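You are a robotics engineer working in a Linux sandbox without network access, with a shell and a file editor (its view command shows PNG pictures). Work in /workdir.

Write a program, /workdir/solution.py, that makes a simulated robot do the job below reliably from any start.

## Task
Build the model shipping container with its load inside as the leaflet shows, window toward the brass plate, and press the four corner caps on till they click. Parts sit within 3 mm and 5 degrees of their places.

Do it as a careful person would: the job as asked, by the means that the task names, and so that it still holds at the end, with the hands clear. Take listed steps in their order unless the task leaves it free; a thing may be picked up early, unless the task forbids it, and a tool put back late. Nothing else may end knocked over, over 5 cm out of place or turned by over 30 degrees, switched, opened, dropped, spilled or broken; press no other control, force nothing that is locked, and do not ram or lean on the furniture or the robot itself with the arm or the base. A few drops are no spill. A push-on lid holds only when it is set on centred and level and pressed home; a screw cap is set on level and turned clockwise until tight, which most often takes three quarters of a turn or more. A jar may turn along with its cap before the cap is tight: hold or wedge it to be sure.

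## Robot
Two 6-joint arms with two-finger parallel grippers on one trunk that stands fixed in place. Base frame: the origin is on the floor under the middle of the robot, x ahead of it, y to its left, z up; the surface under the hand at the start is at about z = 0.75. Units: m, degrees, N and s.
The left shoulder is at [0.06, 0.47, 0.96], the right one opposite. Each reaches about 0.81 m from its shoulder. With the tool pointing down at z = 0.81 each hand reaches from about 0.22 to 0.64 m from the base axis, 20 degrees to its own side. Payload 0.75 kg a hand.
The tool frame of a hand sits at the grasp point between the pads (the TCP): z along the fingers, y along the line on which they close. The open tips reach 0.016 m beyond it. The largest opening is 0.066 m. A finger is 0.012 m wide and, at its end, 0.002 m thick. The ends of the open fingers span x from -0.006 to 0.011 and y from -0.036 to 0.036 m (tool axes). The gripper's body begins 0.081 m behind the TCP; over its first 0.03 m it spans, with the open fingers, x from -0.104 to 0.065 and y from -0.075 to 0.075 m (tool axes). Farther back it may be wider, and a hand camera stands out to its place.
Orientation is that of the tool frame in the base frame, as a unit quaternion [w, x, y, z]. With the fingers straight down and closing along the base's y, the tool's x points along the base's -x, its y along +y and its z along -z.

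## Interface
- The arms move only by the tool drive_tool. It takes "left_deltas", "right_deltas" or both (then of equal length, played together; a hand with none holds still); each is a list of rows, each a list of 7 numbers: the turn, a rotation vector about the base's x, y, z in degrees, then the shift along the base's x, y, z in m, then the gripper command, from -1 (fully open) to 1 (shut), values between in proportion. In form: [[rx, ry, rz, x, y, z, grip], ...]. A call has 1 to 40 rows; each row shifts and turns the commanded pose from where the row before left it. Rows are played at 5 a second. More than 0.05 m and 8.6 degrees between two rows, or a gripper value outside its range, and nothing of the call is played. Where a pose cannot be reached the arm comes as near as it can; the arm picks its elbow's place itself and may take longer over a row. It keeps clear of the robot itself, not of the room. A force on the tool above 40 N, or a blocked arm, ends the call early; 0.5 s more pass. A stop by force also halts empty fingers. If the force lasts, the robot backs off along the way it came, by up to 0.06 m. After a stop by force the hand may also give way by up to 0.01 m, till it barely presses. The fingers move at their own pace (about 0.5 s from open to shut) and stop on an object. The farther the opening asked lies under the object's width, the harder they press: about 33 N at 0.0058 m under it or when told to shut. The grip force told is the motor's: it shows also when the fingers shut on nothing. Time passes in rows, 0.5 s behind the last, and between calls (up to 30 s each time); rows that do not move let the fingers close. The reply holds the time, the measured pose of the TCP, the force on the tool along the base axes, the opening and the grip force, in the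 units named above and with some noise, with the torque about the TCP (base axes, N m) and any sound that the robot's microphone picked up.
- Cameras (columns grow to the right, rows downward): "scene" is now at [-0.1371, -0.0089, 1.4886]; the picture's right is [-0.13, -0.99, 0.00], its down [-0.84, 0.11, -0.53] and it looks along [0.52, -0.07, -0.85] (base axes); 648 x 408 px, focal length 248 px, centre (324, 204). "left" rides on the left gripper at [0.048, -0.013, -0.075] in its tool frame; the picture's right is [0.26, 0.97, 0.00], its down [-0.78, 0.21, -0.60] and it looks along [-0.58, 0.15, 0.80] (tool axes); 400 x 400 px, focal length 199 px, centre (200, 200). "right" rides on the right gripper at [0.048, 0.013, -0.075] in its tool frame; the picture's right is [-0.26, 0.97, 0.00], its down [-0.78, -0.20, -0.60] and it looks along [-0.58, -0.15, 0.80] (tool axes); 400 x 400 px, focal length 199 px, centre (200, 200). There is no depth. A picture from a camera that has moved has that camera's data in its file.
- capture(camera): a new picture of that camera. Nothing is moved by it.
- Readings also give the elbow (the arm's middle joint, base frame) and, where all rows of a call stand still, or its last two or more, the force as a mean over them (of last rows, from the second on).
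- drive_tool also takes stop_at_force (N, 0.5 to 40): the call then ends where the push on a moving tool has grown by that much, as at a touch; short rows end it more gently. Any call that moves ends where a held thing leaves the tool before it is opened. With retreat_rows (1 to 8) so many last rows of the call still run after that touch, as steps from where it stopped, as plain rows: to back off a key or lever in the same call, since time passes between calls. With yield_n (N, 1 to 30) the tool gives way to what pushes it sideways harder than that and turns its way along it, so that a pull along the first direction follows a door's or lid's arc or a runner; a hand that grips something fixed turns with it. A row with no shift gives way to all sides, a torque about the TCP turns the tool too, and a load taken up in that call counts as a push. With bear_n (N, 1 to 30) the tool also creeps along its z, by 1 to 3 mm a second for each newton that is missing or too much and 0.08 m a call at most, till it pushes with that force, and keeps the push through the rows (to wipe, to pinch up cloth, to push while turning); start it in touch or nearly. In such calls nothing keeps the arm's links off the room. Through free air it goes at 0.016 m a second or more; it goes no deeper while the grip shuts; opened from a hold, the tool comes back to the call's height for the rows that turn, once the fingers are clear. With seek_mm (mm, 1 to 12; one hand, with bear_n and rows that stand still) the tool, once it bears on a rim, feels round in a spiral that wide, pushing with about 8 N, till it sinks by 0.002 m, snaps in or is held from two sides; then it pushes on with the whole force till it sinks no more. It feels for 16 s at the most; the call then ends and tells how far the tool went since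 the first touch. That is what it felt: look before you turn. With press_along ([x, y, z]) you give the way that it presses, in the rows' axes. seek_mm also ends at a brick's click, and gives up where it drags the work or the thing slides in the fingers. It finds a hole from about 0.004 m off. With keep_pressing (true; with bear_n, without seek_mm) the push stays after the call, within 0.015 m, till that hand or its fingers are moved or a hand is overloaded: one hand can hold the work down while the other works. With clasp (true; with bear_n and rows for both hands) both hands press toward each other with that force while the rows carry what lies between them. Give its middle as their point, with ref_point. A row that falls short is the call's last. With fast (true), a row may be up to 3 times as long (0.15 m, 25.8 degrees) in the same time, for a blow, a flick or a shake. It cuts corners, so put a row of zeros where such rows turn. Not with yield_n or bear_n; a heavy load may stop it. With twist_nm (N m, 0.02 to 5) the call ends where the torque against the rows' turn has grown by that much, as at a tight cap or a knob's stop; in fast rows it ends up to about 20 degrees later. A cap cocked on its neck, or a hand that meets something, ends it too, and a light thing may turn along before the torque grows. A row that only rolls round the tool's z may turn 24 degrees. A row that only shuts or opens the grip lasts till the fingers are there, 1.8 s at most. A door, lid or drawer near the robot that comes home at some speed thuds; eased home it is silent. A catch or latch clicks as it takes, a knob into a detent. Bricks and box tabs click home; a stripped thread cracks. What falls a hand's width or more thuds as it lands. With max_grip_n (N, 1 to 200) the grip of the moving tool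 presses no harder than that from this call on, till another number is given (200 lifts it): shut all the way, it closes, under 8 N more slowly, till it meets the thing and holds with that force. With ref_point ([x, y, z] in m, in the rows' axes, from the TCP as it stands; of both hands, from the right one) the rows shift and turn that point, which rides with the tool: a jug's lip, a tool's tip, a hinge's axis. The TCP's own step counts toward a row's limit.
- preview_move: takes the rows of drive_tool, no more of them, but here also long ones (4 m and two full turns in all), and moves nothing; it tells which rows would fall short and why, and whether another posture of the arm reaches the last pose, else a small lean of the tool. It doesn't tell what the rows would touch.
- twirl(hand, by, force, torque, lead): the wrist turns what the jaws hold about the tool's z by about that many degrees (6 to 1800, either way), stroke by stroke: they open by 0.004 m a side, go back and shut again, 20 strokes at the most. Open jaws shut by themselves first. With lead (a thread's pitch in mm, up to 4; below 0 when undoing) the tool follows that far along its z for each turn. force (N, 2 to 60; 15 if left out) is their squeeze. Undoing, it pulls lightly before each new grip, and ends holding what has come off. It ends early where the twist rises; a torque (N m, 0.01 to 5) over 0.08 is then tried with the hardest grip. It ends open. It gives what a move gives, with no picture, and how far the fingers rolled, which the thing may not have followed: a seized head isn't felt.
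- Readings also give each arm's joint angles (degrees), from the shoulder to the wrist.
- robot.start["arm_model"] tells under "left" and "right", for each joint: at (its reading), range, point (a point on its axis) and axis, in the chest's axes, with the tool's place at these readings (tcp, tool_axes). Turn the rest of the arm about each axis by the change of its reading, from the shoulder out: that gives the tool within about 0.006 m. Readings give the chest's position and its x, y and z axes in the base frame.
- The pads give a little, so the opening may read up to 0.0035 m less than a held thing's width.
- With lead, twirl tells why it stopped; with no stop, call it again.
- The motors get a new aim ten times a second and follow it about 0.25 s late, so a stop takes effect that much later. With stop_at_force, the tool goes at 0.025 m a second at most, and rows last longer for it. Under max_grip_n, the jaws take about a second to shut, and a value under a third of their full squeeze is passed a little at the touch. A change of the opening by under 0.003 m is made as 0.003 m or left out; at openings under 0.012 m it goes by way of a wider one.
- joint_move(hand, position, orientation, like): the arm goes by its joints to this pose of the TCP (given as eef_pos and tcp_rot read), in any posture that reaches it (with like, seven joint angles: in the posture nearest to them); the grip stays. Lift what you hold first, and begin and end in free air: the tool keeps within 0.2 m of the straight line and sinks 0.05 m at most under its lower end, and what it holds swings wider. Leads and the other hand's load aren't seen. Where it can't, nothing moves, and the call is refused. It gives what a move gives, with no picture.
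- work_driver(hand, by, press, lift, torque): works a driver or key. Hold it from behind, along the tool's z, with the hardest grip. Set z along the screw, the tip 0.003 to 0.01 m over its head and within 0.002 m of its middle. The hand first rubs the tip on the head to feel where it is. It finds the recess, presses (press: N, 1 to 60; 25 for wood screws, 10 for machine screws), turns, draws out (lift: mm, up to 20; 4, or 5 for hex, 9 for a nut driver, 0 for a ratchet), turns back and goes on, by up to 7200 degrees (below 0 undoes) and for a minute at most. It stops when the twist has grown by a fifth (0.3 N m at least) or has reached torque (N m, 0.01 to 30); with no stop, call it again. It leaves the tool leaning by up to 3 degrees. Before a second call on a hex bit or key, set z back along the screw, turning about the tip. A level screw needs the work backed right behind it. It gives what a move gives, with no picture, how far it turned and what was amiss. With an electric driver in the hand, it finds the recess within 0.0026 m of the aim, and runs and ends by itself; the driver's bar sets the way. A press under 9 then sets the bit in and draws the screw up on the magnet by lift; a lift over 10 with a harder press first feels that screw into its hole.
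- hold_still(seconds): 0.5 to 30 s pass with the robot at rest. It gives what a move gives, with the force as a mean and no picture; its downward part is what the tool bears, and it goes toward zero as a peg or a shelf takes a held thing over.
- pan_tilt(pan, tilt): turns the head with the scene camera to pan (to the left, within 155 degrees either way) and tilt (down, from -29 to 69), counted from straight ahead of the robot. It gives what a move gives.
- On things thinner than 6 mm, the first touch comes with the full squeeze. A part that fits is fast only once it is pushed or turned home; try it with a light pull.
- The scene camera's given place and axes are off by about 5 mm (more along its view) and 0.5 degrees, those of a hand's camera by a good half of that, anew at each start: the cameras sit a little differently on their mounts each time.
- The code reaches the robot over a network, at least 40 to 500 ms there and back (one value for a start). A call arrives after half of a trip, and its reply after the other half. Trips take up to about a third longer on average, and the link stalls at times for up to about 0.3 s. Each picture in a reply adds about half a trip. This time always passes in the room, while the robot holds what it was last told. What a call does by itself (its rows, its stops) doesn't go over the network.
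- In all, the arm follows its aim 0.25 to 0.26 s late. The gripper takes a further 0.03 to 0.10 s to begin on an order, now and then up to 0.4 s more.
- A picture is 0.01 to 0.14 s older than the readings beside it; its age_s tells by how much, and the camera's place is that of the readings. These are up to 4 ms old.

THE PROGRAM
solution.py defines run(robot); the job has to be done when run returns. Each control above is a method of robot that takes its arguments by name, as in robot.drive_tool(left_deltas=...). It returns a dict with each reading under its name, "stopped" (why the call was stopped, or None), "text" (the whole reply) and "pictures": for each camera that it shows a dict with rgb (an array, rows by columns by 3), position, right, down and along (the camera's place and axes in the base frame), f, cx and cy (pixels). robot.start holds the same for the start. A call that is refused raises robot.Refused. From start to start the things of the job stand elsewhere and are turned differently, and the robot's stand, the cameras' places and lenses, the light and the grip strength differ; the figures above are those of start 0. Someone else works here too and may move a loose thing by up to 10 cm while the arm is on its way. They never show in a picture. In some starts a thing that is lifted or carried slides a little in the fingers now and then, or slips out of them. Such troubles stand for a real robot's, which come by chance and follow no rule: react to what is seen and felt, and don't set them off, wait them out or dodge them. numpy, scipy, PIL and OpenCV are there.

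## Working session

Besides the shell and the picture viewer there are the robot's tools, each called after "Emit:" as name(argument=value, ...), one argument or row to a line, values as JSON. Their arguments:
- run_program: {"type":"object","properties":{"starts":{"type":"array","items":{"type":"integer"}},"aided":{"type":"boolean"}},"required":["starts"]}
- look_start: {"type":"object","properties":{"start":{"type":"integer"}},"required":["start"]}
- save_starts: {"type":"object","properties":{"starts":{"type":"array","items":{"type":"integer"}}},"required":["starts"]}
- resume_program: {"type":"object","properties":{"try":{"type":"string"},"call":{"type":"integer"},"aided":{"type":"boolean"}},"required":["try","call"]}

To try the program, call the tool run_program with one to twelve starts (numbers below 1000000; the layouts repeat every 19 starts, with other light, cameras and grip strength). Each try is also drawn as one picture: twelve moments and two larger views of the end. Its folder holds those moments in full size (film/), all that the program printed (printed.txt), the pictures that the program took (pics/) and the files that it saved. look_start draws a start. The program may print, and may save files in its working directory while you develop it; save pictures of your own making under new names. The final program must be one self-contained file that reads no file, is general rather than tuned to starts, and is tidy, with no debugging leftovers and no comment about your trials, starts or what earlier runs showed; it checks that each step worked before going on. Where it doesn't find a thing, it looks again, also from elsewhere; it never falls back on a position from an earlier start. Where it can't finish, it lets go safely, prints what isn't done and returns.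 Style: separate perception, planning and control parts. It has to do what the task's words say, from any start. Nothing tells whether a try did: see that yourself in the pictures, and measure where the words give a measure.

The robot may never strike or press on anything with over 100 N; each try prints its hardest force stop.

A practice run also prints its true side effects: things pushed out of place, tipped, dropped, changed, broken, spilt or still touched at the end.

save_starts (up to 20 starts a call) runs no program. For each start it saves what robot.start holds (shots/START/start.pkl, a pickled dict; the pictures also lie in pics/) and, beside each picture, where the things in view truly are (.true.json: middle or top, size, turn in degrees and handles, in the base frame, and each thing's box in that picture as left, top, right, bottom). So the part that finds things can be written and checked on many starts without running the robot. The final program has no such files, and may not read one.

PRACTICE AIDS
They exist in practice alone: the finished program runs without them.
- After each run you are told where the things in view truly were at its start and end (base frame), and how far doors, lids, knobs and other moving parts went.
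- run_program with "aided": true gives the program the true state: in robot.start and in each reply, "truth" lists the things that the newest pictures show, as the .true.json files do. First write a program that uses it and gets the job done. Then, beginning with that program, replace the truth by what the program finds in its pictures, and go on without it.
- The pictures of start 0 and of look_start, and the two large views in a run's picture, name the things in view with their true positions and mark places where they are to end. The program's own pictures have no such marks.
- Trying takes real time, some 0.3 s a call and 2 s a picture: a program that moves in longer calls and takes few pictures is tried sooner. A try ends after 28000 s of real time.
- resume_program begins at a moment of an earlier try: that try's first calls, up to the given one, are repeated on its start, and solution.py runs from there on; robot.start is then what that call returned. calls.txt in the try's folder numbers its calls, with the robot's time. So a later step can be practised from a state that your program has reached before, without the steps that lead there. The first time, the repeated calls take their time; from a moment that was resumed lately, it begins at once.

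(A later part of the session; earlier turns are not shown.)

```bash
cd /workdir; cat src/00_head.py src/10_shape.py src/20_kit.py src/30_arm.py
```

```text
"""Builds the model shipping container of the leaflet with two arms.

The file has five parts: geometry (poses, the kit, the arms), perception (pictures, a filter that
calibrates the arms and follows every part, the search for parts), planning (free space, grasps,
paths, where to slide the plinth), control (moves, grips, insertions) and the job itself.
Lengths are in metres and angles in radians unless a name says otherwise.
"""
import contextlib
import functools
import itertools

import cv2
import numpy as np
from scipy.linalg import block_diag
from scipy.optimize import linear_sum_assignment
from scipy.spatial import ConvexHull, cKDTree
from scipy.spatial.transform import Rotation

MM = 1e-3
DEG = np.pi / 180
X, Y, Z = np.eye(3)


class Trouble(Exception):
    """A step did not work out."""


class Moved(Trouble):
    """The model is not where it was."""


def note(*items):
    pass


# ======================================================================================
# Geometry: poses
# ======================================================================================

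def norm(v, axis=None):
    return np.linalg.norm(v, axis=axis)


def unit(v):
    return np.asarray(v, float) / max(norm(v), 1e-12)


def rot(vector):
    return cv2.Rodrigues(np.asarray(vector, float))[0]


def rot_vector(matrix):
    return Rotation.from_matrix(matrix[:3, :3]).as_rotvec()


def pose(position=(0, 0, 0), matrix=None):
    result = np.eye(4)
    result[:3, 3] = position
    if matrix is not None:
        result[:3, :3] = matrix
    return result


def turn(vector):
    return pose(matrix=rot(vector))


def flat_pose(x, y, z, yaw):
    return pose((x, y, z), rot(Z * yaw))


def shifted(frame, shift):
    """The frame moved by a shift given in the base frame."""
    return pose(frame[:3, 3] + shift, frame[:3, :3])


def inverse(frame):
    return pose(-frame[:3, :3].T @ frame[:3, 3], frame[:3, :3].T)


def apply(frame, points):
    return points @ frame[:3, :3].T + frame[:3, 3]


def yaw_of(frame):
    return np.arctan2(frame[1, 0], frame[0, 0])


def tilt_of(frame):
    return np.arccos(np.clip(frame[2, 2], -1, 1))


def nudge(frame, twist):
    """The frame after a small turn and shift along its own axes."""
    return frame @ pose(twist[3:], rot(twist[:3]))


def twist_between(first, second):
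    step = inverse(first) @ second
    return np.r_[rot_vector(step), step[:3, 3]]


def blend(first, second, share):
    return nudge(first, twist_between(first, second) * share)


def adjoint(frame):
    """Maps a twist along the frame's own axes to one in the base frame."""
    x, y, z = frame[:3, 3]
    result = np.zeros((6, 6))
    result[:3, :3] = result[3:, 3:] = frame[:3, :3]
    result[3:, :3] = np.array([[0, -z, y], [z, 0, -x], [-y, x, 0]]) @ frame[:3, :3]
    return result


def turn_onto(source, target):
    """The shortest rotation that takes one direction to another."""
    axis = np.cross(source, target)
    return rot(unit(axis) * np.arctan2(norm(axis), np.dot(source, target)))


def levelled(frame):
    """The rotation nearest to the frame's in which one of its axes stands upright."""
    upward = frame[:3, np.abs(frame[2, :3]).argmax()]
    return (turn_onto(upward * np.sign(upward[2]), Z) @ frame[:3, :3]).round(9)


# ======================================================================================
# Geometry: shapes
# ======================================================================================

def block(half_x, half_y, low, high, x=0, y=0):
    """A box in millimetres."""
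    return x - half_x, x + half_x, y - half_y, y + half_y, low, high, 1


def hollow(*measures):
    """A box that is cut out of what came before."""
    return block(*measures)[:6] + (0,)


class Shape:
    """A solid of boxes and upright cylinders, with points along the edges that a camera sees.

    Each row of `marks` holds a point, its edge's direction and the normals of the two faces there.
    """

    STEP = 1.5 * MM
    PIECE = 40 * MM

    def __init__(self, blocks=(), cylinders=(), holes=()):
        self.cylinders = np.array(cylinders, float).reshape(-1, 5) * MM
        self.boxes, chains = np.zeros((0, 2, 3)), []
        if len(blocks):
            grid, cells = self._cells(np.array(blocks, float))
            self.boxes = self._boxes(grid, cells) * MM
            chains = [self._line(*crease) for crease in self._creases(grid, cells)]
        for x, y, radius, low, high in self.cylinders:
            chains += [self._ring(x, y, radius, low, -Z), self._ring(x, y, radius, high, Z)]
        for x, y, radius, z in np.array(holes, float).reshape(-1, 4) * MM:
            chains.append(self._ring(x, y, radius, z, Z if z > 0 else -Z))
        self.marks = np.vstack(chains)
        self.order = np.concatenate([np.arange(len(chain)) - len(chain) // 2 for chain in chains])
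        pieces, first = [], 0
        for chain in chains:
            count = 4 if np.ptp(chain[:, 1], axis=0).any() else int(np.ceil(len(chain) * self.STEP / self.PIECE))
            pieces.append(first + np.arange(len(chain)) * count // len(chain))
            first += count
        self.pieces = np.concatenate(pieces)
        self.low, self.high = self.marks[:, 0].min(0), self.marks[:, 0].max(0)
        self.middle, self.radius = (self.low + self.high) / 2, norm(self.high - self.low) / 2
        self.corners = np.array(list(itertools.product(*zip(self.low, self.high))))

    @staticmethod
    def _cells(blocks):
        grid = [np.unique(blocks[:, 2 * a:2 * a + 2].round(5)) for a in range(3)]
        cells = np.zeros([len(g) + 1 for g in grid], int)
        for row in blocks:
            spans = [np.searchsorted(grid[a], row[2 * a:2 * a + 2].round(5)) + 1 for a in range(3)]
            cells[tuple(slice(*span) for span in spans)] = row[6]
        return grid, cells

    @staticmethod
    def _boxes(grid, cells):
        left, boxes = cells > 0, []
        for low in np.argwhere(left):
            if left[tuple(low)]:
                high = low + 1
                for axis in (2, 1, 0):
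                    step = np.eye(3, dtype=int)[axis]
                    while left[tuple(map(slice, low, high + step))].all():
                        high = high + step
                left[tuple(map(slice, low, high))] = False
                boxes.append([[grid[a][end[a] - 1] for a in range(3)] for end in (low, high)])
        return np.array(boxes)

    @staticmethod
    def _creases(grid, cells):
        """The ends of each outer edge, and the normals of its two faces."""
        for a, b, c in ((0, 1, 2), (1, 2, 0), (2, 0, 1)):
            view = cells.transpose(b, c, a)
            outward = [(np.eye(3)[b] * u, np.eye(3)[c] * v) for u in (1, -1) for v in (1, -1)]
            for i, j in np.ndindex(len(grid[b]), len(grid[c])):
                around = view[i:i + 2, j:j + 2].reshape(4, -1)
                steps = np.diff((around.sum(0) == 1).astype(int))
                for start, end in zip(np.flatnonzero(steps > 0), np.flatnonzero(steps < 0)):
                    ends = np.zeros((2, 3))
                    ends[:, a], ends[:, b], ends[:, c] = grid[a][[start, end]], grid[b][i], grid[c][j]
                    yield (*(ends * MM), *outward[around[:, start + 1].argmax()])

    def _line(self, start, end, first, second):
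        count = max(1, int(norm(end - start) / self.STEP))
        marks = np.tile([start, unit(end - start), first, second], (count, 1, 1))
        marks[:, 0] += (np.arange(count)[:, None] + 0.5) / count * (end - start)
        return marks

    def _ring(self, x, y, radius, z, face):
        angles = np.linspace(0, 2 * np.pi, max(12, int(2 * np.pi * radius / self.STEP)), endpoint=False)
        out = np.c_[np.cos(angles), np.sin(angles), 0 * angles]
        return np.stack([(x, y, z) + radius * out, np.cross(Z, out), out, 0 * out + face], 1)

    def _flank(self, cylinder, angle, spread=0.0):
        x, y, radius, low, high = cylinder
        foot = (x, y, 0) + radius * rot(Z * angle)[:, 0]
        return self._line(foot + Z * low, foot + Z * high, *[rot(Z * (angle + d))[:, 0] for d in (-spread, spread)])

    def edges(self, eye, stride):
        """Every so many marks and their piece numbers, with the cylinders' outlines as the eye sees them."""
        keep = self.order % stride == 0
        marks, pieces = [self.marks[keep]], [self.pieces[keep]]
        for cylinder in self.cylinders:
            dx, dy = eye[:2] - cylinder[:2]
            if np.hypot(dx, dy) > 1.2 * cylinder[2]:
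                for sign in (-1, 1):
                    angle = np.arctan2(dy, dx) + sign * np.arccos(cylinder[2] / np.hypot(dx, dy))
                    marks.append(self._flank(cylinder, angle)[stride // 2::stride])
                    pieces.append(np.full(len(marks[-1]), self.pieces[-1] + len(marks)))
        return np.vstack(marks), np.concatenate(pieces)

    def sketch(self, count):
        """About so many marks for any view, and which of them show only as part of the outline."""
        flanks = [self._flank(cylinder, angle, 18 * DEG)
                  for cylinder in self.cylinders for angle in np.arange(10) * 36 * DEG]
        marks = np.vstack([self.marks] + flanks)
        chosen = np.unique((np.arange(count) + 0.5) * len(marks) // count).astype(int)
        return marks[chosen], chosen >= len(self.marks)

    def filling(self, count, depth):
        """So many points spread through the solid, at least that deep in it."""
        spread = (np.arange(1, 200 * count)[:, None] * [0.8191725, 0.6710436, 0.5497005]) % 1
        points = self.low + spread * (self.high - self.low)
        return points[self.distance(points) < -depth][:count]

    def hides(self, eye, points, margin=0.0):
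        """Whether the solid, grown by the margin, lies between the eye and each point."""
        rays = points - eye
        rays[np.abs(rays) < 1e-12] = 1e-12
        least = 0.05 * MM / norm(rays, 1)[:, None]
        hidden = np.zeros(len(points), bool)
        if len(self.boxes):
            enter, leave = 0.0, 1.0
            for a in range(3):
                first = (self.boxes[:, 0, a] - margin - eye[a]) / rays[:, a:a + 1]
                second = (self.boxes[:, 1, a] + margin - eye[a]) / rays[:, a:a + 1]
                enter = np.maximum(enter, np.minimum(first, second))
                leave = np.minimum(leave, np.maximum(first, second))
            hidden |= (leave - enter > least).any(1)
        for x, y, radius, low, high in self.cylinders:
            start = eye[:2] - (x, y)
            a, b = (rays[:, :2] ** 2).sum(1), rays[:, :2] @ start
            root = np.sqrt(np.maximum(b * b - a * (start @ start - (radius + margin - 0.02 * MM) ** 2), 0))
            first, second = (low - margin - eye[2]) / rays[:, 2], (high + margin - eye[2]) / rays[:, 2]
            enter = np.maximum(np.maximum((-b - root) / a, np.minimum(first, second)), 0)
            leave = np.minimum(np.minimum((-b + root) / a, np.maximum(first, second)), 1)
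            hidden |= leave - enter > least[:, 0]
        return hidden

    def distance(self, points):
        """How far each point is from the solid; below zero inside."""
        result = np.full(len(points), np.inf)
        if len(self.boxes):
            out = np.maximum(self.boxes[:, 0] - points[:, None], points[:, None] - self.boxes[:, 1])
            result = (norm(np.maximum(out, 0), 2) + np.minimum(out.max(2), 0)).min(1)
        for x, y, radius, low, high in self.cylinders:
            side = np.hypot(points[:, 0] - x, points[:, 1] - y) - radius
            end = np.maximum(low - points[:, 2], points[:, 2] - high)
            inside = np.minimum(np.maximum(side, end), 0)
            result = np.minimum(result, np.hypot(np.maximum(side, 0), np.maximum(end, 0)) + inside)
        return result


# ======================================================================================
# Geometry: the kit. Each origin is the middle of the thing's underside.
# ======================================================================================

TABLE = 0.75
RACK_FLOOR = TABLE + 4 * MM
RODS = [(x, y) for x in (-113, 113) for y in (-43, 43)]
ROD_TOP = 122 * MM


class Kind:
    """One sort of thing: how many there are, their colour and shape, and how they are gripped.

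    folds: in how many turns about its axis it looks alike (0 if it is round).
    cue: a colour and a height on the axis where that shows.
    tipped: by how many degrees it may lie tipped over. reversible: whether both ends are alike.
    grip: the height on the axis where the pads take it, and its width there, in millimetres.
    solid: a simpler shape to keep clear of. squeeze: the most force that the fingers may use, in newtons.
    """

    def __init__(self, name, count, colour, folds, shape, grip=(0, 0), cue=None, tipped=(), reversible=False,
                 solid=None, squeeze=200):
        self.name, self.count, self.colour, self.folds, self.shape = name, count, colour, folds, shape
        self.height, self.solid, self.reversible, self.squeeze = shape.high[2], solid or shape, reversible, squeeze
        self.grip_height, self.width = np.array(grip) * MM
        self.cue = cue or (colour, self.height / 2)
        self.sketches = {count: shape.sketch(count) for count in (60, 200)}
        self.filling, self.bulk = shape.filling(24, 1 * MM), self.solid.filling(24, 1 * MM)
        self.stances = [self.resting(rot(Y * angle * DEG)) for angle in (0, *tipped)]
        ends = [np.eye(4), pose(Z * self.height, rot(Y * np.pi))][:1 + reversible]
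        self.turns = np.array([end @ turn(Z * 2 * np.pi * share / (folds or 24))
                               for end in ends for share in range(folds or 24)])

    def resting(self, matrix):
        """The pose with that rotation in which the thing rests on the origin, its middle above it."""
        middle, lowest = matrix @ self.shape.middle, (self.shape.marks[:, 0] @ matrix[2]).min()
        return pose((-middle[0], -middle[1], -lowest if matrix[2, 2] < 1 else 0), matrix)


def panel(name, colour, half_length, frame=None):
    plate = block(half_length, 1.9, 0, 84)
    shape = Shape([plate, hollow(half_length - frame, 1.9, frame, 84 - frame)] if frame else [plate])
    kind = Kind(name, 1, colour, 2, shape, grip=(72, 3.8), cue=(colour, 80 * MM if frame else 50 * MM),
                solid=Shape([plate]), squeeze=22 if frame else 200)
    kind.rack = Shape([block(0.8 * half_length, 2.7, 8, 20, 0, y) for y in (-5.3, 5.3)])
    return kind


PLINTH = Kind("plinth", 1, "plinth", 2, Shape(
    [block(134.6, 65.5, 0.5, 12.7), block(121.9, 51.9, 12.7, 22.7)]
    + [hollow(25.8, 25.8, 17.7, 22.7, x, 0) for x in (-64, 0, 64)]
    + [block(2.85, 2.85, 22.7, 107.4, x, y) for x, y in RODS],
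    [(x, y, 2.8, 107.4, 121.5) for x, y in RODS]), cue=("plinth", 18 * MM))
ROD = Kind("rod", 4, "plinth", 4, Shape([block(2.85, 2.85, 22.7, 107.4)]), grip=(44, 5.7))
BOARD = Kind("board", 2, "wood", 2, Shape([block(150, 130, 0, 12)]))
PALLET = Kind("pallet", 3, "wood", 4, Shape([block(24.9, 24.9, 0, 16), hollow(18.85, 18.85, 11, 16)]),
              grip=(13.5, 49.8), tipped=(90, 180))
BIN = Kind("bin", 2, "green", 4, Shape(
    [block(18, 18, 0, 4.5), block(21.8, 21.8, 4.5, 33), hollow(18.85, 18.85, 29, 33)]),
    grip=(23, 43.6), tipped=(90, 180), squeeze=14)
MARBLE = Kind("marble block", 1, "white", 4, Shape([block(17.8, 17.8, 0, 46)]), grip=(33, 35.6), tipped=(90,),
              reversible=True)
DRUM = Kind("drum", 1, "red", 0, Shape(cylinders=[(0, 0, 17.6, 0, 48)]), grip=(33, 35.2), tipped=(90,),
            reversible=True)
POST = Kind("post", 4, "blue", 4, Shape(
    [block(8.85, 8.85, 0, 85), hollow(3.4, 3.4, 0, 85)]
    + [hollow(2.6, 2.25, 0, 85, 0, y) for y in (-6.75, 6.75)]
    + [hollow(2.25, 2.6, 0, 85, x, 0) for x in (-6.75, 6.75)]),
    grip=(70, 17.7), tipped=(90,), reversible=True, solid=Shape([block(8.85, 8.85, 0, 85)]))
POST.rack = Shape([block(3, 3, 0, 16)])
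SHORT_WALL, LONG_WALL = panel("short wall", "blue", 37.4), panel("long wall", "blue", 107.4)
DOOR, WINDOW = panel("door", "ivory", 37.4), panel("window", "sky", 107.4, frame=9)
ROOF = Kind("roof", 1, "blue", 2, Shape(
    [block(122, 52, 0, 4), block(30, 10, 4, 22)], holes=[(x, y, 3.4, 4) for x, y in RODS]),
    grip=(14, 20), cue=("yellow", 14 * MM))
CAP = Kind("cap", 4, "orange", 0, Shape(cylinders=[(0, 0, 8.35, 0, 13.5)]), grip=(8.7, 16.7), tipped=(90,))
WALLS = (SHORT_WALL, LONG_WALL, DOOR, WINDOW)
PARTS = (ROOF, LONG_WALL, WINDOW, SHORT_WALL, BIN, DRUM, POST, DOOR, MARBLE, CAP, PALLET)


# ======================================================================================
# Geometry: the arms
# ======================================================================================

SIDES = {"left": 1, "right": -1}
UPPER_ARM, FOREARM, WRIST_TO_TOOL = np.array([0.06, 0, 0.3]), 0.3, 0.2
JOINT_RANGE = np.array([[-60, -60, 30, -150, 15, -170], [100, 67, 165, 150, 122, 170]]) * DEG
CAMERA_MOUNT = {"left": pose((0.0482, -0.0127, -0.0744), rot(np.array([-31.15, -23.95, 72.45]) * DEG)),
                "right": pose((0.0482, 0.0127, -0.0744), rot(np.array([-25.69, -33.38, 100.81]) * DEG))}
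WIDEST = 66 * MM
PADS = np.array([3, 0, 10]) * MM
# Sections through a finger along the tool's z: height, span in x and thickness, in millimetres.
FINGER = np.array([(16, -2, 8.5, 2), (-10, -8, 14, 8), (-44, -15, 23, 17), (-56, -17, 31, 20), (-72, -18, 28, 20)])


def about(axis, angles):
    """Rotation matrices about one of the three axes."""
    result = np.zeros(np.shape(angles) + (3, 3))
    b, c = (axis + 1) % 3, (axis + 2) % 3
    result[..., axis, axis] = 1
    result[..., b, b] = result[..., c, c] = np.cos(angles)
    result[..., c, b] = np.sin(angles)
    result[..., b, c] = -np.sin(angles)
    return result


class Chain:
    """The links of one arm, from the shoulder to the tool."""

    def __init__(self, side):
        self.side = side
        self.shoulder = np.array([0.06, 0.47 * side, 0.96])

    def forward(self, joints):
        """The tool's pose, and a point on each joint's axis with that axis."""
        upper = about(2, -self.side * joints[0]) @ about(1, joints[1])
        fore = upper @ about(1, joints[2] - np.pi / 2)
        bend = fore @ about(0, -self.side * joints[3]) @ about(1, joints[4])
        hand = bend @ about(0, -self.side * joints[5]) @ about(1, np.pi / 2)
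        elbow = self.shoulder + upper @ UPPER_ARM
        wrist = elbow + FOREARM * fore[:, 0]
        points = np.array([self.shoulder, self.shoulder, elbow, wrist, wrist, wrist])
        axes = np.array([-self.side * Z, upper[:, 1], upper[:, 1], -self.side * fore[:, 0], bend[:, 1],
                         -self.side * bend[:, 0]])
        return pose(wrist + WRIST_TO_TOOL * hand[:, 2], hand), points, axes

    def tool(self, joints):
        return self.forward(joints)[0]

    def jacobian(self, joints):
        """How each joint turns the tool and shifts the TCP, along the base's axes."""
        tool, points, axes = self.forward(joints)
        return np.c_[axes, np.cross(axes, tool[:3, 3] - points)].T

    def fit(self, joints, tool):
        """The joint angles that agree best with two rounded readings: of the joints and of the tool's pose."""
        first, weights = self.tool(joints), np.array([1, 1, 1, 17, 17, 17])
        error = np.r_[rot_vector(tool @ inverse(first)), (tool - first)[:3, 3]] * weights
        rows = self.jacobian(joints) * weights[:, None]
        return joints + np.linalg.solve(rows.T @ rows + np.eye(6), rows.T @ error)

    def solve(self, tools):
        """The joint angles for one or many tool poses, with the elbow up; a straight arm if too far."""
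        wrist = tools[..., :3, 3] - WRIST_TO_TOOL * tools[..., :3, 2] - self.shoulder
        reach, upper, offset = norm(wrist, -1), norm(UPPER_ARM), np.arctan2(UPPER_ARM[2], UPPER_ARM[0])
        azimuth = np.arctan2(wrist[..., 1], wrist[..., 0])
        lift = np.arccos(np.clip((upper ** 2 + reach ** 2 - FOREARM ** 2) / (2 * upper * reach), -1, 1))
        fold = np.arccos(np.clip((reach ** 2 - upper ** 2 - FOREARM ** 2) / (2 * upper * FOREARM), -1, 1))
        shoulder, elbow = offset - np.arcsin(wrist[..., 2] / reach) - lift, fold + np.pi / 2 - offset
        fore = about(2, azimuth) @ about(1, shoulder + elbow - np.pi / 2)
        rest = np.swapaxes(fore, -1, -2) @ tools[..., :3, :3] @ about(1, -np.pi / 2)
        return np.stack([-self.side * azimuth, shoulder, elbow,
                         -self.side * np.arctan2(rest[..., 1, 0], -rest[..., 2, 0]),
                         np.arccos(np.clip(rest[..., 0, 0], -1, 1)),
                         -self.side * np.arctan2(rest[..., 0, 1], rest[..., 0, 2])], -1)


def finger_corners(opening):
    """The corners of each of the two fingers, in the tool's frame."""
    corners = np.array([(x, y, z) for z, *span, thickness in FINGER for x in span for y in (0, thickness)]) * MM
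    return [(corners + Y * opening / 2) * (1, sign, 1) for sign in (1, -1)]


@functools.lru_cache(maxsize=None)
def gripper_shape(opening):
    """The gripper as the other arm meets and sees it, at an opening in whole millimetres."""
    fingers = [block(half, thickness / 2, low, high, x, sign * (opening + thickness) / 2) for sign in (-1, 1)
               for half, x, thickness, low, high in ((7, 3, 5, 3, 16), (11, 3, 8, -10, 3), (15, 4, 13, -27, -10))]
    body = [block(22, opening / 2 + 19, -70, -27, 5), block(20, 75, -105, -70, 2), block(86, 28, -130, -70, -18)]
    return Shape(fingers + body, [(0, 0, 42, -240, -105)])


FOREARM_SHAPE = Shape(cylinders=[(0, 0, 38, 0, 330)])
```

```bash
cd /workdir; cat src/40_belief.py src/50_picture.py src/55_search.py
```

```text
# ======================================================================================
# Perception: one Kalman filter over the arms' errors, the cameras' mounts and all things
# ======================================================================================

def spread(tilt, yaw, across, up):
    """Standard deviations for the six entries of a twist, from degrees and millimetres."""
    return np.array([tilt * DEG, tilt * DEG, yaw * DEG, across * MM, across * MM, up * MM])


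class Frame:
    """A pose relative to a parent frame (None is the base), with its six entries in the filter."""

    def __init__(self, parent, local):
        self.parent, self.local, self.slot = parent, local, None

    @property
    def pose(self):
        return self.local if self.parent is None else self.parent.pose @ self.local

    def jacobian(self, size):
        """How the filter's entries move this frame, as a twist in the base frame."""
        result = np.zeros((6, size)) if self.parent is None else self.parent.jacobian(size)
        result[:, self.slot] += adjoint(self.pose)
        return result

    def state(self):
        return self.local

    def correct(self, start, change):
        self.local = nudge(start, change)


class Thing(Frame):
    """A thing that is measured. worth: how well the pictures bore it out when it was found.

    sure: whether its place is known well. missed: how many pictures in a row have failed to show it there.
    width: how far apart the fingers are that hold it.
    """

    def __init__(self, kind, local):
        super().__init__(None, local)
        self.kind, self.shape, self.solid = kind, kind.shape, kind.solid
        self.worth, self.sure, self.missed, self.width = 0.0, False, 0, kind.width

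    @property
    def middle(self):
        return apply(self.pose, self.shape.middle)


class Fixture:
    """Something in the way that is not measured."""

    def __init__(self, shape, place):
        self.shape, self.solid, self.pose = shape, shape, place


class Linkage:
    """Where an arm's links put the tool, given the readings and the errors of its joints and base."""

    def __init__(self, chain):
        self.chain, self.joints, self.errors, self.slot = chain, np.zeros(6), np.zeros(9), None

    @property
    def pose(self):
        return self.pose_at(self.joints)

    def pose_at(self, joints):
        return shifted(self.chain.tool(joints + self.errors[:6]), self.errors[6:])

    def joints_for(self, tools):
        tools = np.array(tools)
        tools[..., :3, 3] -= self.errors[6:]
        return self.chain.solve(tools) - self.errors[:6]

    def jacobian(self, size):
        _, points, axes = self.chain.forward(self.joints + self.errors[:6])
        result = np.zeros((6, size))
        result[:, self.slot] = np.c_[np.c_[axes, np.cross(points + self.errors[6:], axes)].T, np.eye(6)[:, 3:]]
        return result

    def state(self):
        return self.errors

    def correct(self, start, change):
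        self.errors = start + change


class Hand(Frame):
    """The true tool frame: the linkage's, but for a small error that changes with the posture."""

    WOBBLE = spread(0.1, 0.1, 0.3, 0.3)

    def __init__(self, name):
        super().__init__(Linkage(Chain(SIDES[name])), np.eye(4))
        self.name, self.opening = name, WIDEST
        self.camera = Frame(self, CAMERA_MOUNT[name])

    def pose_at(self, joints):
        return self.parent.pose_at(joints) @ self.local

    def joints_for(self, tools):
        return self.parent.joints_for(tools @ inverse(self.local))

    def limbs(self):
        elbow, wrist = self.parent.chain.forward(self.parent.joints + self.parent.errors[:6])[1][2:4]
        return [Fixture(gripper_shape(round(self.opening / MM)), self.pose),
                Fixture(FOREARM_SHAPE, pose(wrist, turn_onto(Z, elbow - wrist)))]


class Belief:
    """What is known of the robot and the things, and how well."""

    def __init__(self):
        self.cov, self.members, self.things, self.fixtures = np.zeros((0, 0)), [], [], []
        self.table_sides = np.array([[-1.0, 0, 0.25]])
        self.hands = {name: Hand(name) for name in SIDES}
        for hand in self.hands.values():
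            self.enter(hand.parent, np.r_[np.array([1.5, 1.2, 1.2, 2.2, 2.2, 2.2]) * DEG, [1.2 * MM] * 3])
            self.enter(hand, hand.WOBBLE)
            self.enter(hand.camera, spread(0.35, 0.35, 2.5, 3))

    def enter(self, member, sigmas):
        size = len(self.cov)
        member.slot = slice(size, size + len(sigmas))
        self.cov = np.pad(self.cov, (0, len(sigmas)))
        self.members.append(member)
        self.reset(member, sigmas)
        return member

    def add(self, kind, place, sigmas):
        self.things.append(self.enter(Thing(kind, place), sigmas))
        return self.things[-1]

    def remove(self, thing):
        self.things.remove(thing)
        self.members.remove(thing)
        self.cov = np.delete(np.delete(self.cov, thing.slot, 0), thing.slot, 1)
        for member in self.members:
            if member.slot.start > thing.slot.start:
                member.slot = slice(member.slot.start - 6, member.slot.stop - 6)

    def save(self):
        return self.cov.copy(), list(self.things), [(member, member.state()) for member in self.members]

    def restore(self, saved):
        """Takes back the measurements made and the things added since the state was saved."""
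        self.cov, self.things, self.members = saved[0].copy(), list(saved[1]), [member for member, _ in saved[2]]
        for member, state in saved[2]:
            member.correct(state, np.zeros(member.slot.stop - member.slot.start))

    def all(self, kind):
        return [thing for thing in self.things if thing.kind is kind]

    def other(self, hand):
        return next(other for other in self.hands.values() if other is not hand)

    def held(self, hand):
        return next((thing for thing in self.things if thing.parent is hand), None)

    def bodies(self, hand=None):
        """All things and fixtures, and the arm that this hand may meet."""
        return self.things + self.fixtures + (self.other(hand).limbs() if hand else [])

    def table_room(self, points):
        """How far inside the table's edge each point lies."""
        return -(points[:, :2] @ self.table_sides[:, :2].T + self.table_sides[:, 2]).max(1)

    def reset(self, member, sigmas):
        self.cov[member.slot] = self.cov[:, member.slot] = 0
        self.loosen(member, sigmas)

    def loosen(self, member, sigmas, axes=None):
        """Adds doubt along the member's own axes, or along those of a pose in the base frame."""
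        root = np.diag(sigmas) if axes is None else adjoint(inverse(member.pose) @ axes) * sigmas
        self.cov[member.slot, member.slot] += root @ root.T

    def put(self, thing, parent, place, sigmas):
        """Takes the thing to be at that place in the base frame, riding on the parent."""
        thing.parent, thing.local = parent, place if parent is None else inverse(parent.pose) @ place
        self.reset(thing, sigmas)

    def reframe(self, thing, step):
        """Turns the frame of a thing by one of the turns that leave it looking the same."""
        change = np.eye(len(self.cov))
        change[thing.slot, thing.slot] = adjoint(inverse(step))
        thing.local, self.cov = thing.local @ step, change @ self.cov @ change.T

    def read(self, hand, joints, opening):
        """Takes new readings of an arm; the farther it went, the less is known of its wobble."""
        kept = np.exp(-norm((joints - hand.parent.joints) * [5, 5, 4, 2, 2, 1.5]))
        hand.parent.joints, hand.opening = joints, opening
        hand.local = blend(np.eye(4), hand.local, kept)
        self.cov[hand.slot] *= kept
        self.cov[:, hand.slot] *= kept
        self.loosen(hand, hand.WOBBLE * np.sqrt(1 - kept ** 2))

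    def relation(self, frame, other):
        """How the filter's entries move the frame against another, as a twist along its own axes."""
        size = len(self.cov)
        return adjoint(inverse(frame.pose)) @ (frame.jacobian(size) - (other.jacobian(size) if other else 0))

    def doubt(self, frame, other):
        rows = self.relation(frame, other)
        return rows @ self.cov @ rows.T

    def update(self, camera, measure, rounds, hints=()):
        """An iterated update. measure(round) gives (thing, information, pull) against the camera.

        Hints are (thing, twist) pairs: where a search found things, for the first round to start from.
        """
        starts, change = [member.state() for member in self.members], np.zeros(len(self.cov))
        shrink = 0
        for step in range(-1 if hints else 0, rounds):
            firm = np.diag(spread(0.3, 0.3, 0.3, 0.3) ** -2)
            found = [(thing, firm, firm @ twist) for thing, twist in hints] if step < 0 else measure(step)
            if not found:
                break
            rows = np.vstack([self.relation(thing, camera) for thing, _, _ in found])
            information = block_diag(*[item[1] for item in found])
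            pull = np.concatenate([item[2] for item in found]) + information @ rows @ change
            reach = self.cov @ rows.T
            gain = reach @ np.linalg.inv(np.eye(len(rows)) + information @ rows @ reach)
            change, shrink = gain @ pull, gain @ information @ reach.T
            for member, start in zip(self.members, starts):
                member.correct(start, change[member.slot])
        self.cov = self.cov - shrink
        self.cov = (self.cov + self.cov.T) / 2

    def pin(self, thing, place, sigmas, against=None):
        """Takes it as measured that the thing is at that place, with these errors along the base's axes."""
        axes = block_diag(place[:3, :3], place[:3, :3])
        information = axes.T @ np.diag(sigmas ** -2.0) @ axes
        self.update(against, lambda step: [(thing, information, information @ twist_between(thing.pose, place))], 2)


# ======================================================================================
# Perception: pictures
# ======================================================================================

def convex_hides(corners, eye, points, margin):
    """Whether the hull of the corners, grown by the margin, lies between the eye and each point."""
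    planes = ConvexHull(corners).equations
    height, slope = planes[:, :3] @ eye + planes[:, 3] - margin, (points - eye) @ planes[:, :3].T
    crossing = -height / np.where(np.abs(slope) < 1e-12, 1e-12, slope)
    enter = np.where(slope < 0, crossing, 0).max(1)
    return np.where(slope >= 0, crossing, 1).min(1).clip(max=1) > np.maximum(enter, 0)


def shrunk(image, size):
    return cv2.erode(image, np.ones((size, size), np.uint8), borderValue=0)


class Picture:
    """One picture with the frame of its camera, its edges and its colours."""

    # For each colour: the middle and the spread of log(red/green), log(blue/green) and log(brightness),
    # all counted from those of the table top.
    COLOURS = {
        "table": ((0, 0.03, 0), (0.05, 0.08, 0.55)),
        "wood": ((0.19, -0.25, -0.2), (0.05, 0.1, 0.5)),
        "plinth": ((0.17, -0.05, -0.8), (0.15, 0.15, 0.45)),
        "green": ((-0.75, -0.4, -0.5), (0.3, 0.2, 0.8)),
        "red": ((1.15, 0, -0.2), (0.3, 0.18, 0.7)),
        "orange": ((0.7, -0.7, 0.05), (0.2, 0.35, 0.3)),
        "blue": ((-0.28, 0.55, -0.7), (0.25, 0.17, 0.8)),
        "sky": ((-0.16, 0.25, 0), (0.09, 0.07, 0.45)),
        "white": ((0.01, 0.11, 0.1), (0.04, 0.045, 0.35)),
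        "ivory": ((0.09, 0.03, -0.1), (0.045, 0.06, 0.45)),
        "yellow": ((0.22, -1.2, -0.1), (0.12, 0.45, 0.8)),
    }

    def __init__(self, data, camera, hand=None):
        self.rgb, self.camera, self.hand = np.asarray(data["rgb"], np.uint8), camera, hand
        self.focal, self.centre = data["f"], np.array([data["cx"], data["cy"]]) - 0.55
        self.size = np.array(self.rgb.shape[1::-1])
        self.fingers, self.cache, self.white, self.mount = [], {}, None, np.eye(4)
        self.pose, self.free = camera.pose, shrunk(np.ones(self.rgb.shape[:2], np.uint8), 7)
        if hand:
            self.joints, self.opening = hand.parent.joints, hand.opening
            self.mask_fingers()

    def mask_fingers(self):
        """Marks what the fingers hide, anew whenever the camera's mount is known better."""
        if self.hand and norm(self.mount[:3, 3] - self.camera.local[:3, 3]) > 0.5 * MM:
            self.mount, self.cache = self.camera.local, {}
            self.fingers = [apply(inverse(self.mount), corners) for corners in finger_corners(self.opening)]
            free = np.ones(self.rgb.shape[:2], np.uint8)
            for corners in self.fingers:
                cv2.fillConvexPoly(free, cv2.convexHull(np.int32(self.pixels(corners).clip(-9000, 9000))), 0)
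            self.free = shrunk(free, 7)

    def pixels(self, seen):
        """The pixels of points given in the camera's frame."""
        return self.focal * seen[..., :2] / np.maximum(seen[..., 2:], 2 * MM) + self.centre

    def project(self, points):
        return self.pixels(apply(inverse(self.pose), points))

    def covers(self, middles, radius):
        """Whether balls of that radius reach into the picture, near enough to be made out."""
        seen = apply(inverse(self.pose), middles)
        inside = (np.abs(seen[:, :2]) < seen[:, 2:] * self.size / 2 / self.focal + radius).all(1)
        return inside & (norm(seen, 1) < (0.45 + radius if self.hand else 2))

    def lookup(self, image, points):
        """An image's values at the pixels of these points of the base frame, and whether each is in view."""
        column, row = np.int32(self.project(points) + 0.5).clip(0, self.size - 1).T
        return image[row, column], self.free[row, column]

    def shows(self, points):
        return self.covers(points, 0) * self.lookup(self.free, points)[1].astype(float)

    def cached(self, key, make):
        """An image that is made once and kept in whole hundredths."""
        if key not in self.cache:
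            self.cache[key] = np.int8(np.rint(100 * make()).clip(-127, 127))
        return self.cache[key]

    @functools.lru_cache(maxsize=2)
    def smooth(self):
        return cv2.GaussianBlur(np.float32(self.rgb) / 255, (0, 0), 0.6)

    @functools.lru_cache(maxsize=2)
    def tints(self):
        logs = np.log(self.smooth() + 0.02)
        return np.dstack([logs[..., 0] - logs[..., 1], logs[..., 2] - logs[..., 1],
                          np.maximum(np.maximum(logs[..., 0], logs[..., 1]), logs[..., 2])])

    def table_tint(self):
        """The tint of the table top: the commonest pale colour where the table should be."""
        grid = np.mgrid[0.28:0.62:0.008, -0.45:0.45:0.008, TABLE:TABLE + 1].reshape(3, -1).T
        tints, seen = self.lookup(self.tints(), grid)
        tints = tints[(seen > 0) & (np.abs(tints[:, :2] + 0.08) < 0.25).all(1) & (tints[:, 2] > -1.3)]
        if len(tints) < 60:
            return None
        near = cKDTree(tints[:, :2]).query_ball_point(tints[::5, :2], 0.03)
        return np.median(tints[max(near, key=len)], 0)

    def colour(self, name):
        """How well each pixel fits the colour, from 0 to 100."""
        def make():
            middle, width = np.float32(self.COLOURS[name])
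            away = ((self.tints() - np.float32(self.white + middle)) / width) ** 2 @ np.float32([1, 1, 1]) / 3
            return 1 / (1 + away * away * away)
        return self.cached(name, make)

    def ridges(self, blur):
        """Thin edges as doubled directions, so that both senses of an edge add up, blurred by so many pixels."""
        def thin():
            image = np.sqrt(self.smooth())
            dx, dy = cv2.Sobel(image, -1, 1, 0) / 8, cv2.Sobel(image, -1, 0, 1) / 8
            field = np.dstack([(dy * dy - dx * dx).sum(2), -2 * (dx * dy).sum(2)])
            power = norm(field, 2) + 1e-9
            crest = power / cv2.dilate(power, np.ones((3, 3), np.uint8))
            return field * (crest * self.free / (power + 0.02 ** 2))[..., None]

        def blurred():
            return cv2.GaussianBlur(np.float32(self.cached("thin", thin)), (0, 0), blur) * (0.5 + blur) / 100
        return self.cached(blur, blurred)

    def profiles(self, pixels, normals, reach):
        """The contrast across edges, in half pixels out to the reach on either side."""
        steps = np.arange(-reach - 1, reach + 1.1, 0.5)
        across = pixels[:, None] + steps[:, None] * normals[:, None]
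        colours = 0
        for along in (-1.5, 0, 1.5):
            spots = np.float32(across + along * normals[:, None, ::-1] * (1, -1))
            colours = colours + cv2.remap(self.smooth(), spots, None, cv2.INTER_CUBIC) / 3
        return steps[1:-1], norm(colours[:, 2:] - colours[:, :-2], 2), colours.mean((1, 2))


class Trace:
    """The visible edge points of a thing in a picture, and how far from them the picture's edges lie."""

    def __init__(self, picture, thing, others):
        self.picture, self.thing = picture, thing
        place, shape = thing.pose, thing.shape
        eye = apply(inverse(place), picture.pose[:3, 3])
        pixel = max(norm(eye - shape.middle) - shape.radius / 2, 0.05) / picture.focal
        marks, pieces = shape.edges(eye, int(np.clip(round(4 * pixel / shape.STEP), 1, 8)))
        self.points, self.tangents, self.pieces = marks[:, 0], marks[:, 1], pieces
        self.locate()
        self.keep((self.seen[:, 2] > 0.02) & (self.length > 0.2)
                  & (np.abs(self.pixels - picture.size / 2) < picture.size / 2 - 6).all(1))
        self.keep(~shape.hides(eye, self.points))
        for corners in picture.fingers:
            margin = 0.3 * MM if thing.parent is picture.hand else 1.5 * MM
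            self.keep(~convex_hides(corners, np.zeros(3), self.seen, margin))
        for other in others:
            if other is not thing and len(self.points):
                back = inverse(other.pose) @ place
                there, points = apply(back, eye), apply(back, self.points)
                if self.passes(there - other.shape.middle, points - there, other.shape.radius):
                    self.keep(~other.solid.hides(there, points, -0.5 * MM))
        self.crowded = np.zeros(len(self.points))
        self.fit, self.pixel = 0.0, pixel

    @staticmethod
    def passes(start, rays, radius):
        share = (-(rays @ start) / (rays ** 2).sum(1)).clip(0, 1)
        return (norm(start + share[:, None] * rays, 1) < radius + 2 * MM).any()

    def keep(self, chosen):
        for name in ("points", "tangents", "pieces", "seen", "pixels", "normals", "length", "rows"):
            setattr(self, name, getattr(self, name)[chosen])

    def locate(self):
        """Projects the points, and works out how a twist of the thing moves them across their edges."""
        view = inverse(self.picture.pose) @ self.thing.pose
        self.seen = apply(view, self.points)
        depth = np.maximum(self.seen[:, 2:], 2 * MM)
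        slopes, along = self.seen[:, :2] / depth, self.tangents @ view[:3, :3].T
        along = along[:, :2] - slopes * along[:, 2:]
        self.length = norm(along, 1) + 1e-9
        self.pixels = self.picture.pixels(self.seen)
        self.normals = along[:, ::-1] * (-1, 1) / self.length[:, None]
        pull = np.c_[self.normals, -(self.normals * slopes).sum(1)] @ view[:3, :3] * self.picture.focal / depth
        self.rows = np.c_[np.cross(self.points, pull), pull]

    def match(self, reach):
        """The offset to the best edge within reach of each point, and how clear that edge is."""
        steps, contrast, level = self.picture.profiles(self.pixels, self.normals, reach)
        clear = contrast / (0.02 + 0.06 * level[:, None])
        peak = (contrast[:, 1:-1] >= contrast[:, :-2]) & (contrast[:, 1:-1] > contrast[:, 2:])
        merit = peak * np.minimum(clear[:, 1:-1], 2) * np.exp(-1.4 * (steps[1:-1] / reach) ** 2)
        best, each = merit.argmax(1) + 1, np.arange(len(merit))
        before, top, after = (contrast[each, best + shift] for shift in (-1, 0, 1))
        offsets = steps[best] + 0.25 * np.clip((after - before) / np.maximum(2 * top - before - after, 1e-9), -1, 1)
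        return offsets, peak.any(1) * np.clip(1.5 * clear[each, best] - 0.5, 0, 1)

    def measure(self, reach):
        """The information on the thing's twist, and the pull on it. Points of one piece share an error."""
        self.locate()
        self.offsets, self.clarity = self.match(reach)
        self.fit = np.mean(self.clarity * (np.abs(self.offsets) < 0.8 + 0.3 * MM / self.pixel))
        weights = self.clarity / (1 + (self.offsets / (0.3 * reach)) ** 2) ** 2 / 0.4 ** 2
        members = self.pieces == np.unique(self.pieces)[:, None]
        shared = 0.2 ** 2 + (0.12 * MM / self.pixel) ** 2 + 0.8 ** 2 * (members @ self.crowded) / members.sum(1)
        totals = (members * weights) @ np.c_[self.rows, self.offsets]
        both = self.rows.T @ (weights[:, None] * np.c_[self.rows, self.offsets])
        both -= totals[:, :6].T @ (totals / (members @ weights + 1 / shared)[:, None])
        return self.thing, both[:, :6], both[:, 6]


def mark_crowded(traces):
    """Marks points that have a parallel edge so near that the two blur together."""
    pixels, normals = (np.vstack([getattr(trace, name) for trace in traces]) for name in ("pixels", "normals"))
    first, second = cKDTree(pixels).query_pairs(4.0, output_type="ndarray").T
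    gap = np.abs(((pixels[first] - pixels[second]) * normals[first]).sum(1))
    near = (np.abs((normals[first] * normals[second]).sum(1)) > 0.95) & (gap > 0.5) & (gap < 2.8)
    crowded = np.zeros(len(pixels))
    crowded[first[near]] = crowded[second[near]] = 1
    for trace, part in zip(traces, np.split(crowded, np.cumsum([len(trace.points) for trace in traces]))):
        trace.crowded = part


# ======================================================================================
# Perception: searching pictures for the pose of a thing
# ======================================================================================

RANDOM = np.random.default_rng(1)


def judge(picture, kind, poses, blur, count):
    """For each pose, sums of evidence and of weight: edges, colour inside, colour just outside."""
    marks, outline_only = kind.sketches[count]
    points, tangents, first, second = np.float32(marks).transpose(1, 0, 2)
    views = np.float32(inverse(picture.pose) @ poses)
    turns, shifts = views[:, :3, :3].transpose(1, 0, 2).reshape(-1, 3), views[:, :3, 3].T[..., None]
    eyes = -np.einsum("nij,ni->nj", views[:, :3, :3], views[:, :3, 3])
    width, height = picture.size

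    def land(local):
        x, y, z = (turns @ np.float32(local).T).reshape(3, len(poses), -1) + shifts
        near = 1 / np.maximum(z, 0.01)
        x, y = x * near, y * near
        column = (x * picture.focal + float(picture.centre[0] + 0.5)).clip(0, width - 1).astype(np.int32)
        row = (y * picture.focal + float(picture.centre[1] + 0.5)).clip(0, height - 1).astype(np.int32)
        index = row * int(width) + column
        return x, y, near, index, picture.free.take(index) * (z > 0.02)

    fronts = [eyes @ normals.T > (points * normals).sum(1) for normals in (first, second)]
    outline = fronts[0] ^ fronts[1]
    x, y, near, index, free = land(points)
    dx, dy, dz = (turns @ tangents.T).reshape(3, len(poses), -1)
    dx, dy = dx - x * dz, dy - y * dz
    length = np.sqrt(dx * dx + dy * dy) + 1e-6
    weight = (outline | (fronts[0] & ~outline_only)) * free * near
    field = picture.ridges(blur).reshape(-1, 2).take(index, 0).astype(np.float32)
    sums = [(weight * (field[..., 0] * (dx * dx - dy * dy) + 2 * field[..., 1] * dx * dy) / length).sum(1) / count,
            (weight * length).sum(1) / count]
    colour = picture.colour(kind.colour)
    for local, chosen in ((kind.filling, 1), (points[::2] + 3 * MM * (first + second)[::2], outline[:, ::2])):
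        _, _, near, index, free = land(local)
        weight = chosen * free * near / len(local)
        sums += [(weight * colour.take(index)).sum(1), weight.sum(1)]
    return np.array(sums)


def merit(pictures, kind, poses, blur, count=60):
    """How well each pose of a thing explains the pictures."""
    sums, middles = np.zeros((6, len(poses))), poses[:, :3] @ np.r_[kind.shape.middle, 1]
    for picture in pictures:
        shown = np.flatnonzero(picture.covers(middles, kind.shape.radius))
        for first in range(0, len(shown), 1500):
            chosen = shown[first:first + 1500]
            sums[:, chosen] += judge(picture, kind, poses[chosen], blur, count)
    edges, inside, outside = sums[::2] / 100 / (sums[1::2] + [[0.4], [0.6], [0.2]])
    return edges + 0.5 * inside - (0 if kind is PALLET else 0.35) * outside


def nudged(start, twists):
    steps = np.tile(np.eye(4), (len(twists), 1, 1))
    steps[:, :3, :3], steps[:, :3, 3] = Rotation.from_rotvec(twists[:, :3]).as_matrix(), twists[:, 3:]
    return start @ steps


def anneal(pictures, kind, start, root, blur, count):
    """The best pose near the start and its merit; root @ root.T is the covariance of the twist to it.

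    The steps are measured in pixels and shrink together with the blur of the edges.
    """
    points = kind.sketches[60][0][:, 0]
    probes = nudged(start, np.vstack([np.zeros(6), 0.01 * root.T]))
    moves = []
    for picture in pictures:
        pixels = np.array([picture.project(apply(probe, points)) for probe in probes])
        shown = picture.lookup(picture.free, apply(start, points))[1] > 0
        moves.append((pixels[1:, shown] - pixels[0, shown]).reshape(6, -1) / 0.01)
    moves = np.hstack(moves)
    squares, directions = np.linalg.eigh(moves @ moves.T / max(moves.shape[1], 1))
    best, steps = np.zeros((1, 6)), np.eye(6)
    levels = [level for level in (6, 4, 2.5) if level <= blur] + [1.6, 1.6, 1, 1, 1]
    for number, level in enumerate(levels):
        noise = RANDOM.standard_normal((count * (1 if number else 3), 6)) @ steps.T
        tries = np.vstack([best, best[np.arange(len(noise)) % len(best)] + noise])
        merits = merit(pictures, kind, nudged(start, tries @ root.T), level, 60 if level > 3 else 200)
        order = np.argsort(0.003 * (tries ** 2).sum(1) - merits)
        best, left = tries[order[:max(3, count // (10 + 3 * number))]], len(levels) - number
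        steps = directions / np.sqrt(4 + squares.clip(0) / (level * min(0.5, 0.1 * left)) ** 2)
    return nudge(start, root @ best[0]), merits[order[0]]


def root_of(cov):
    values, vectors = np.linalg.eigh(cov)
    return vectors * np.sqrt(values.clip(0))


def about_middle(kind, sigmas):
    """A root of the covariance for turns about a thing's middle rather than its origin."""
    return adjoint(pose(kind.shape.middle)) @ np.diag(sigmas)
```

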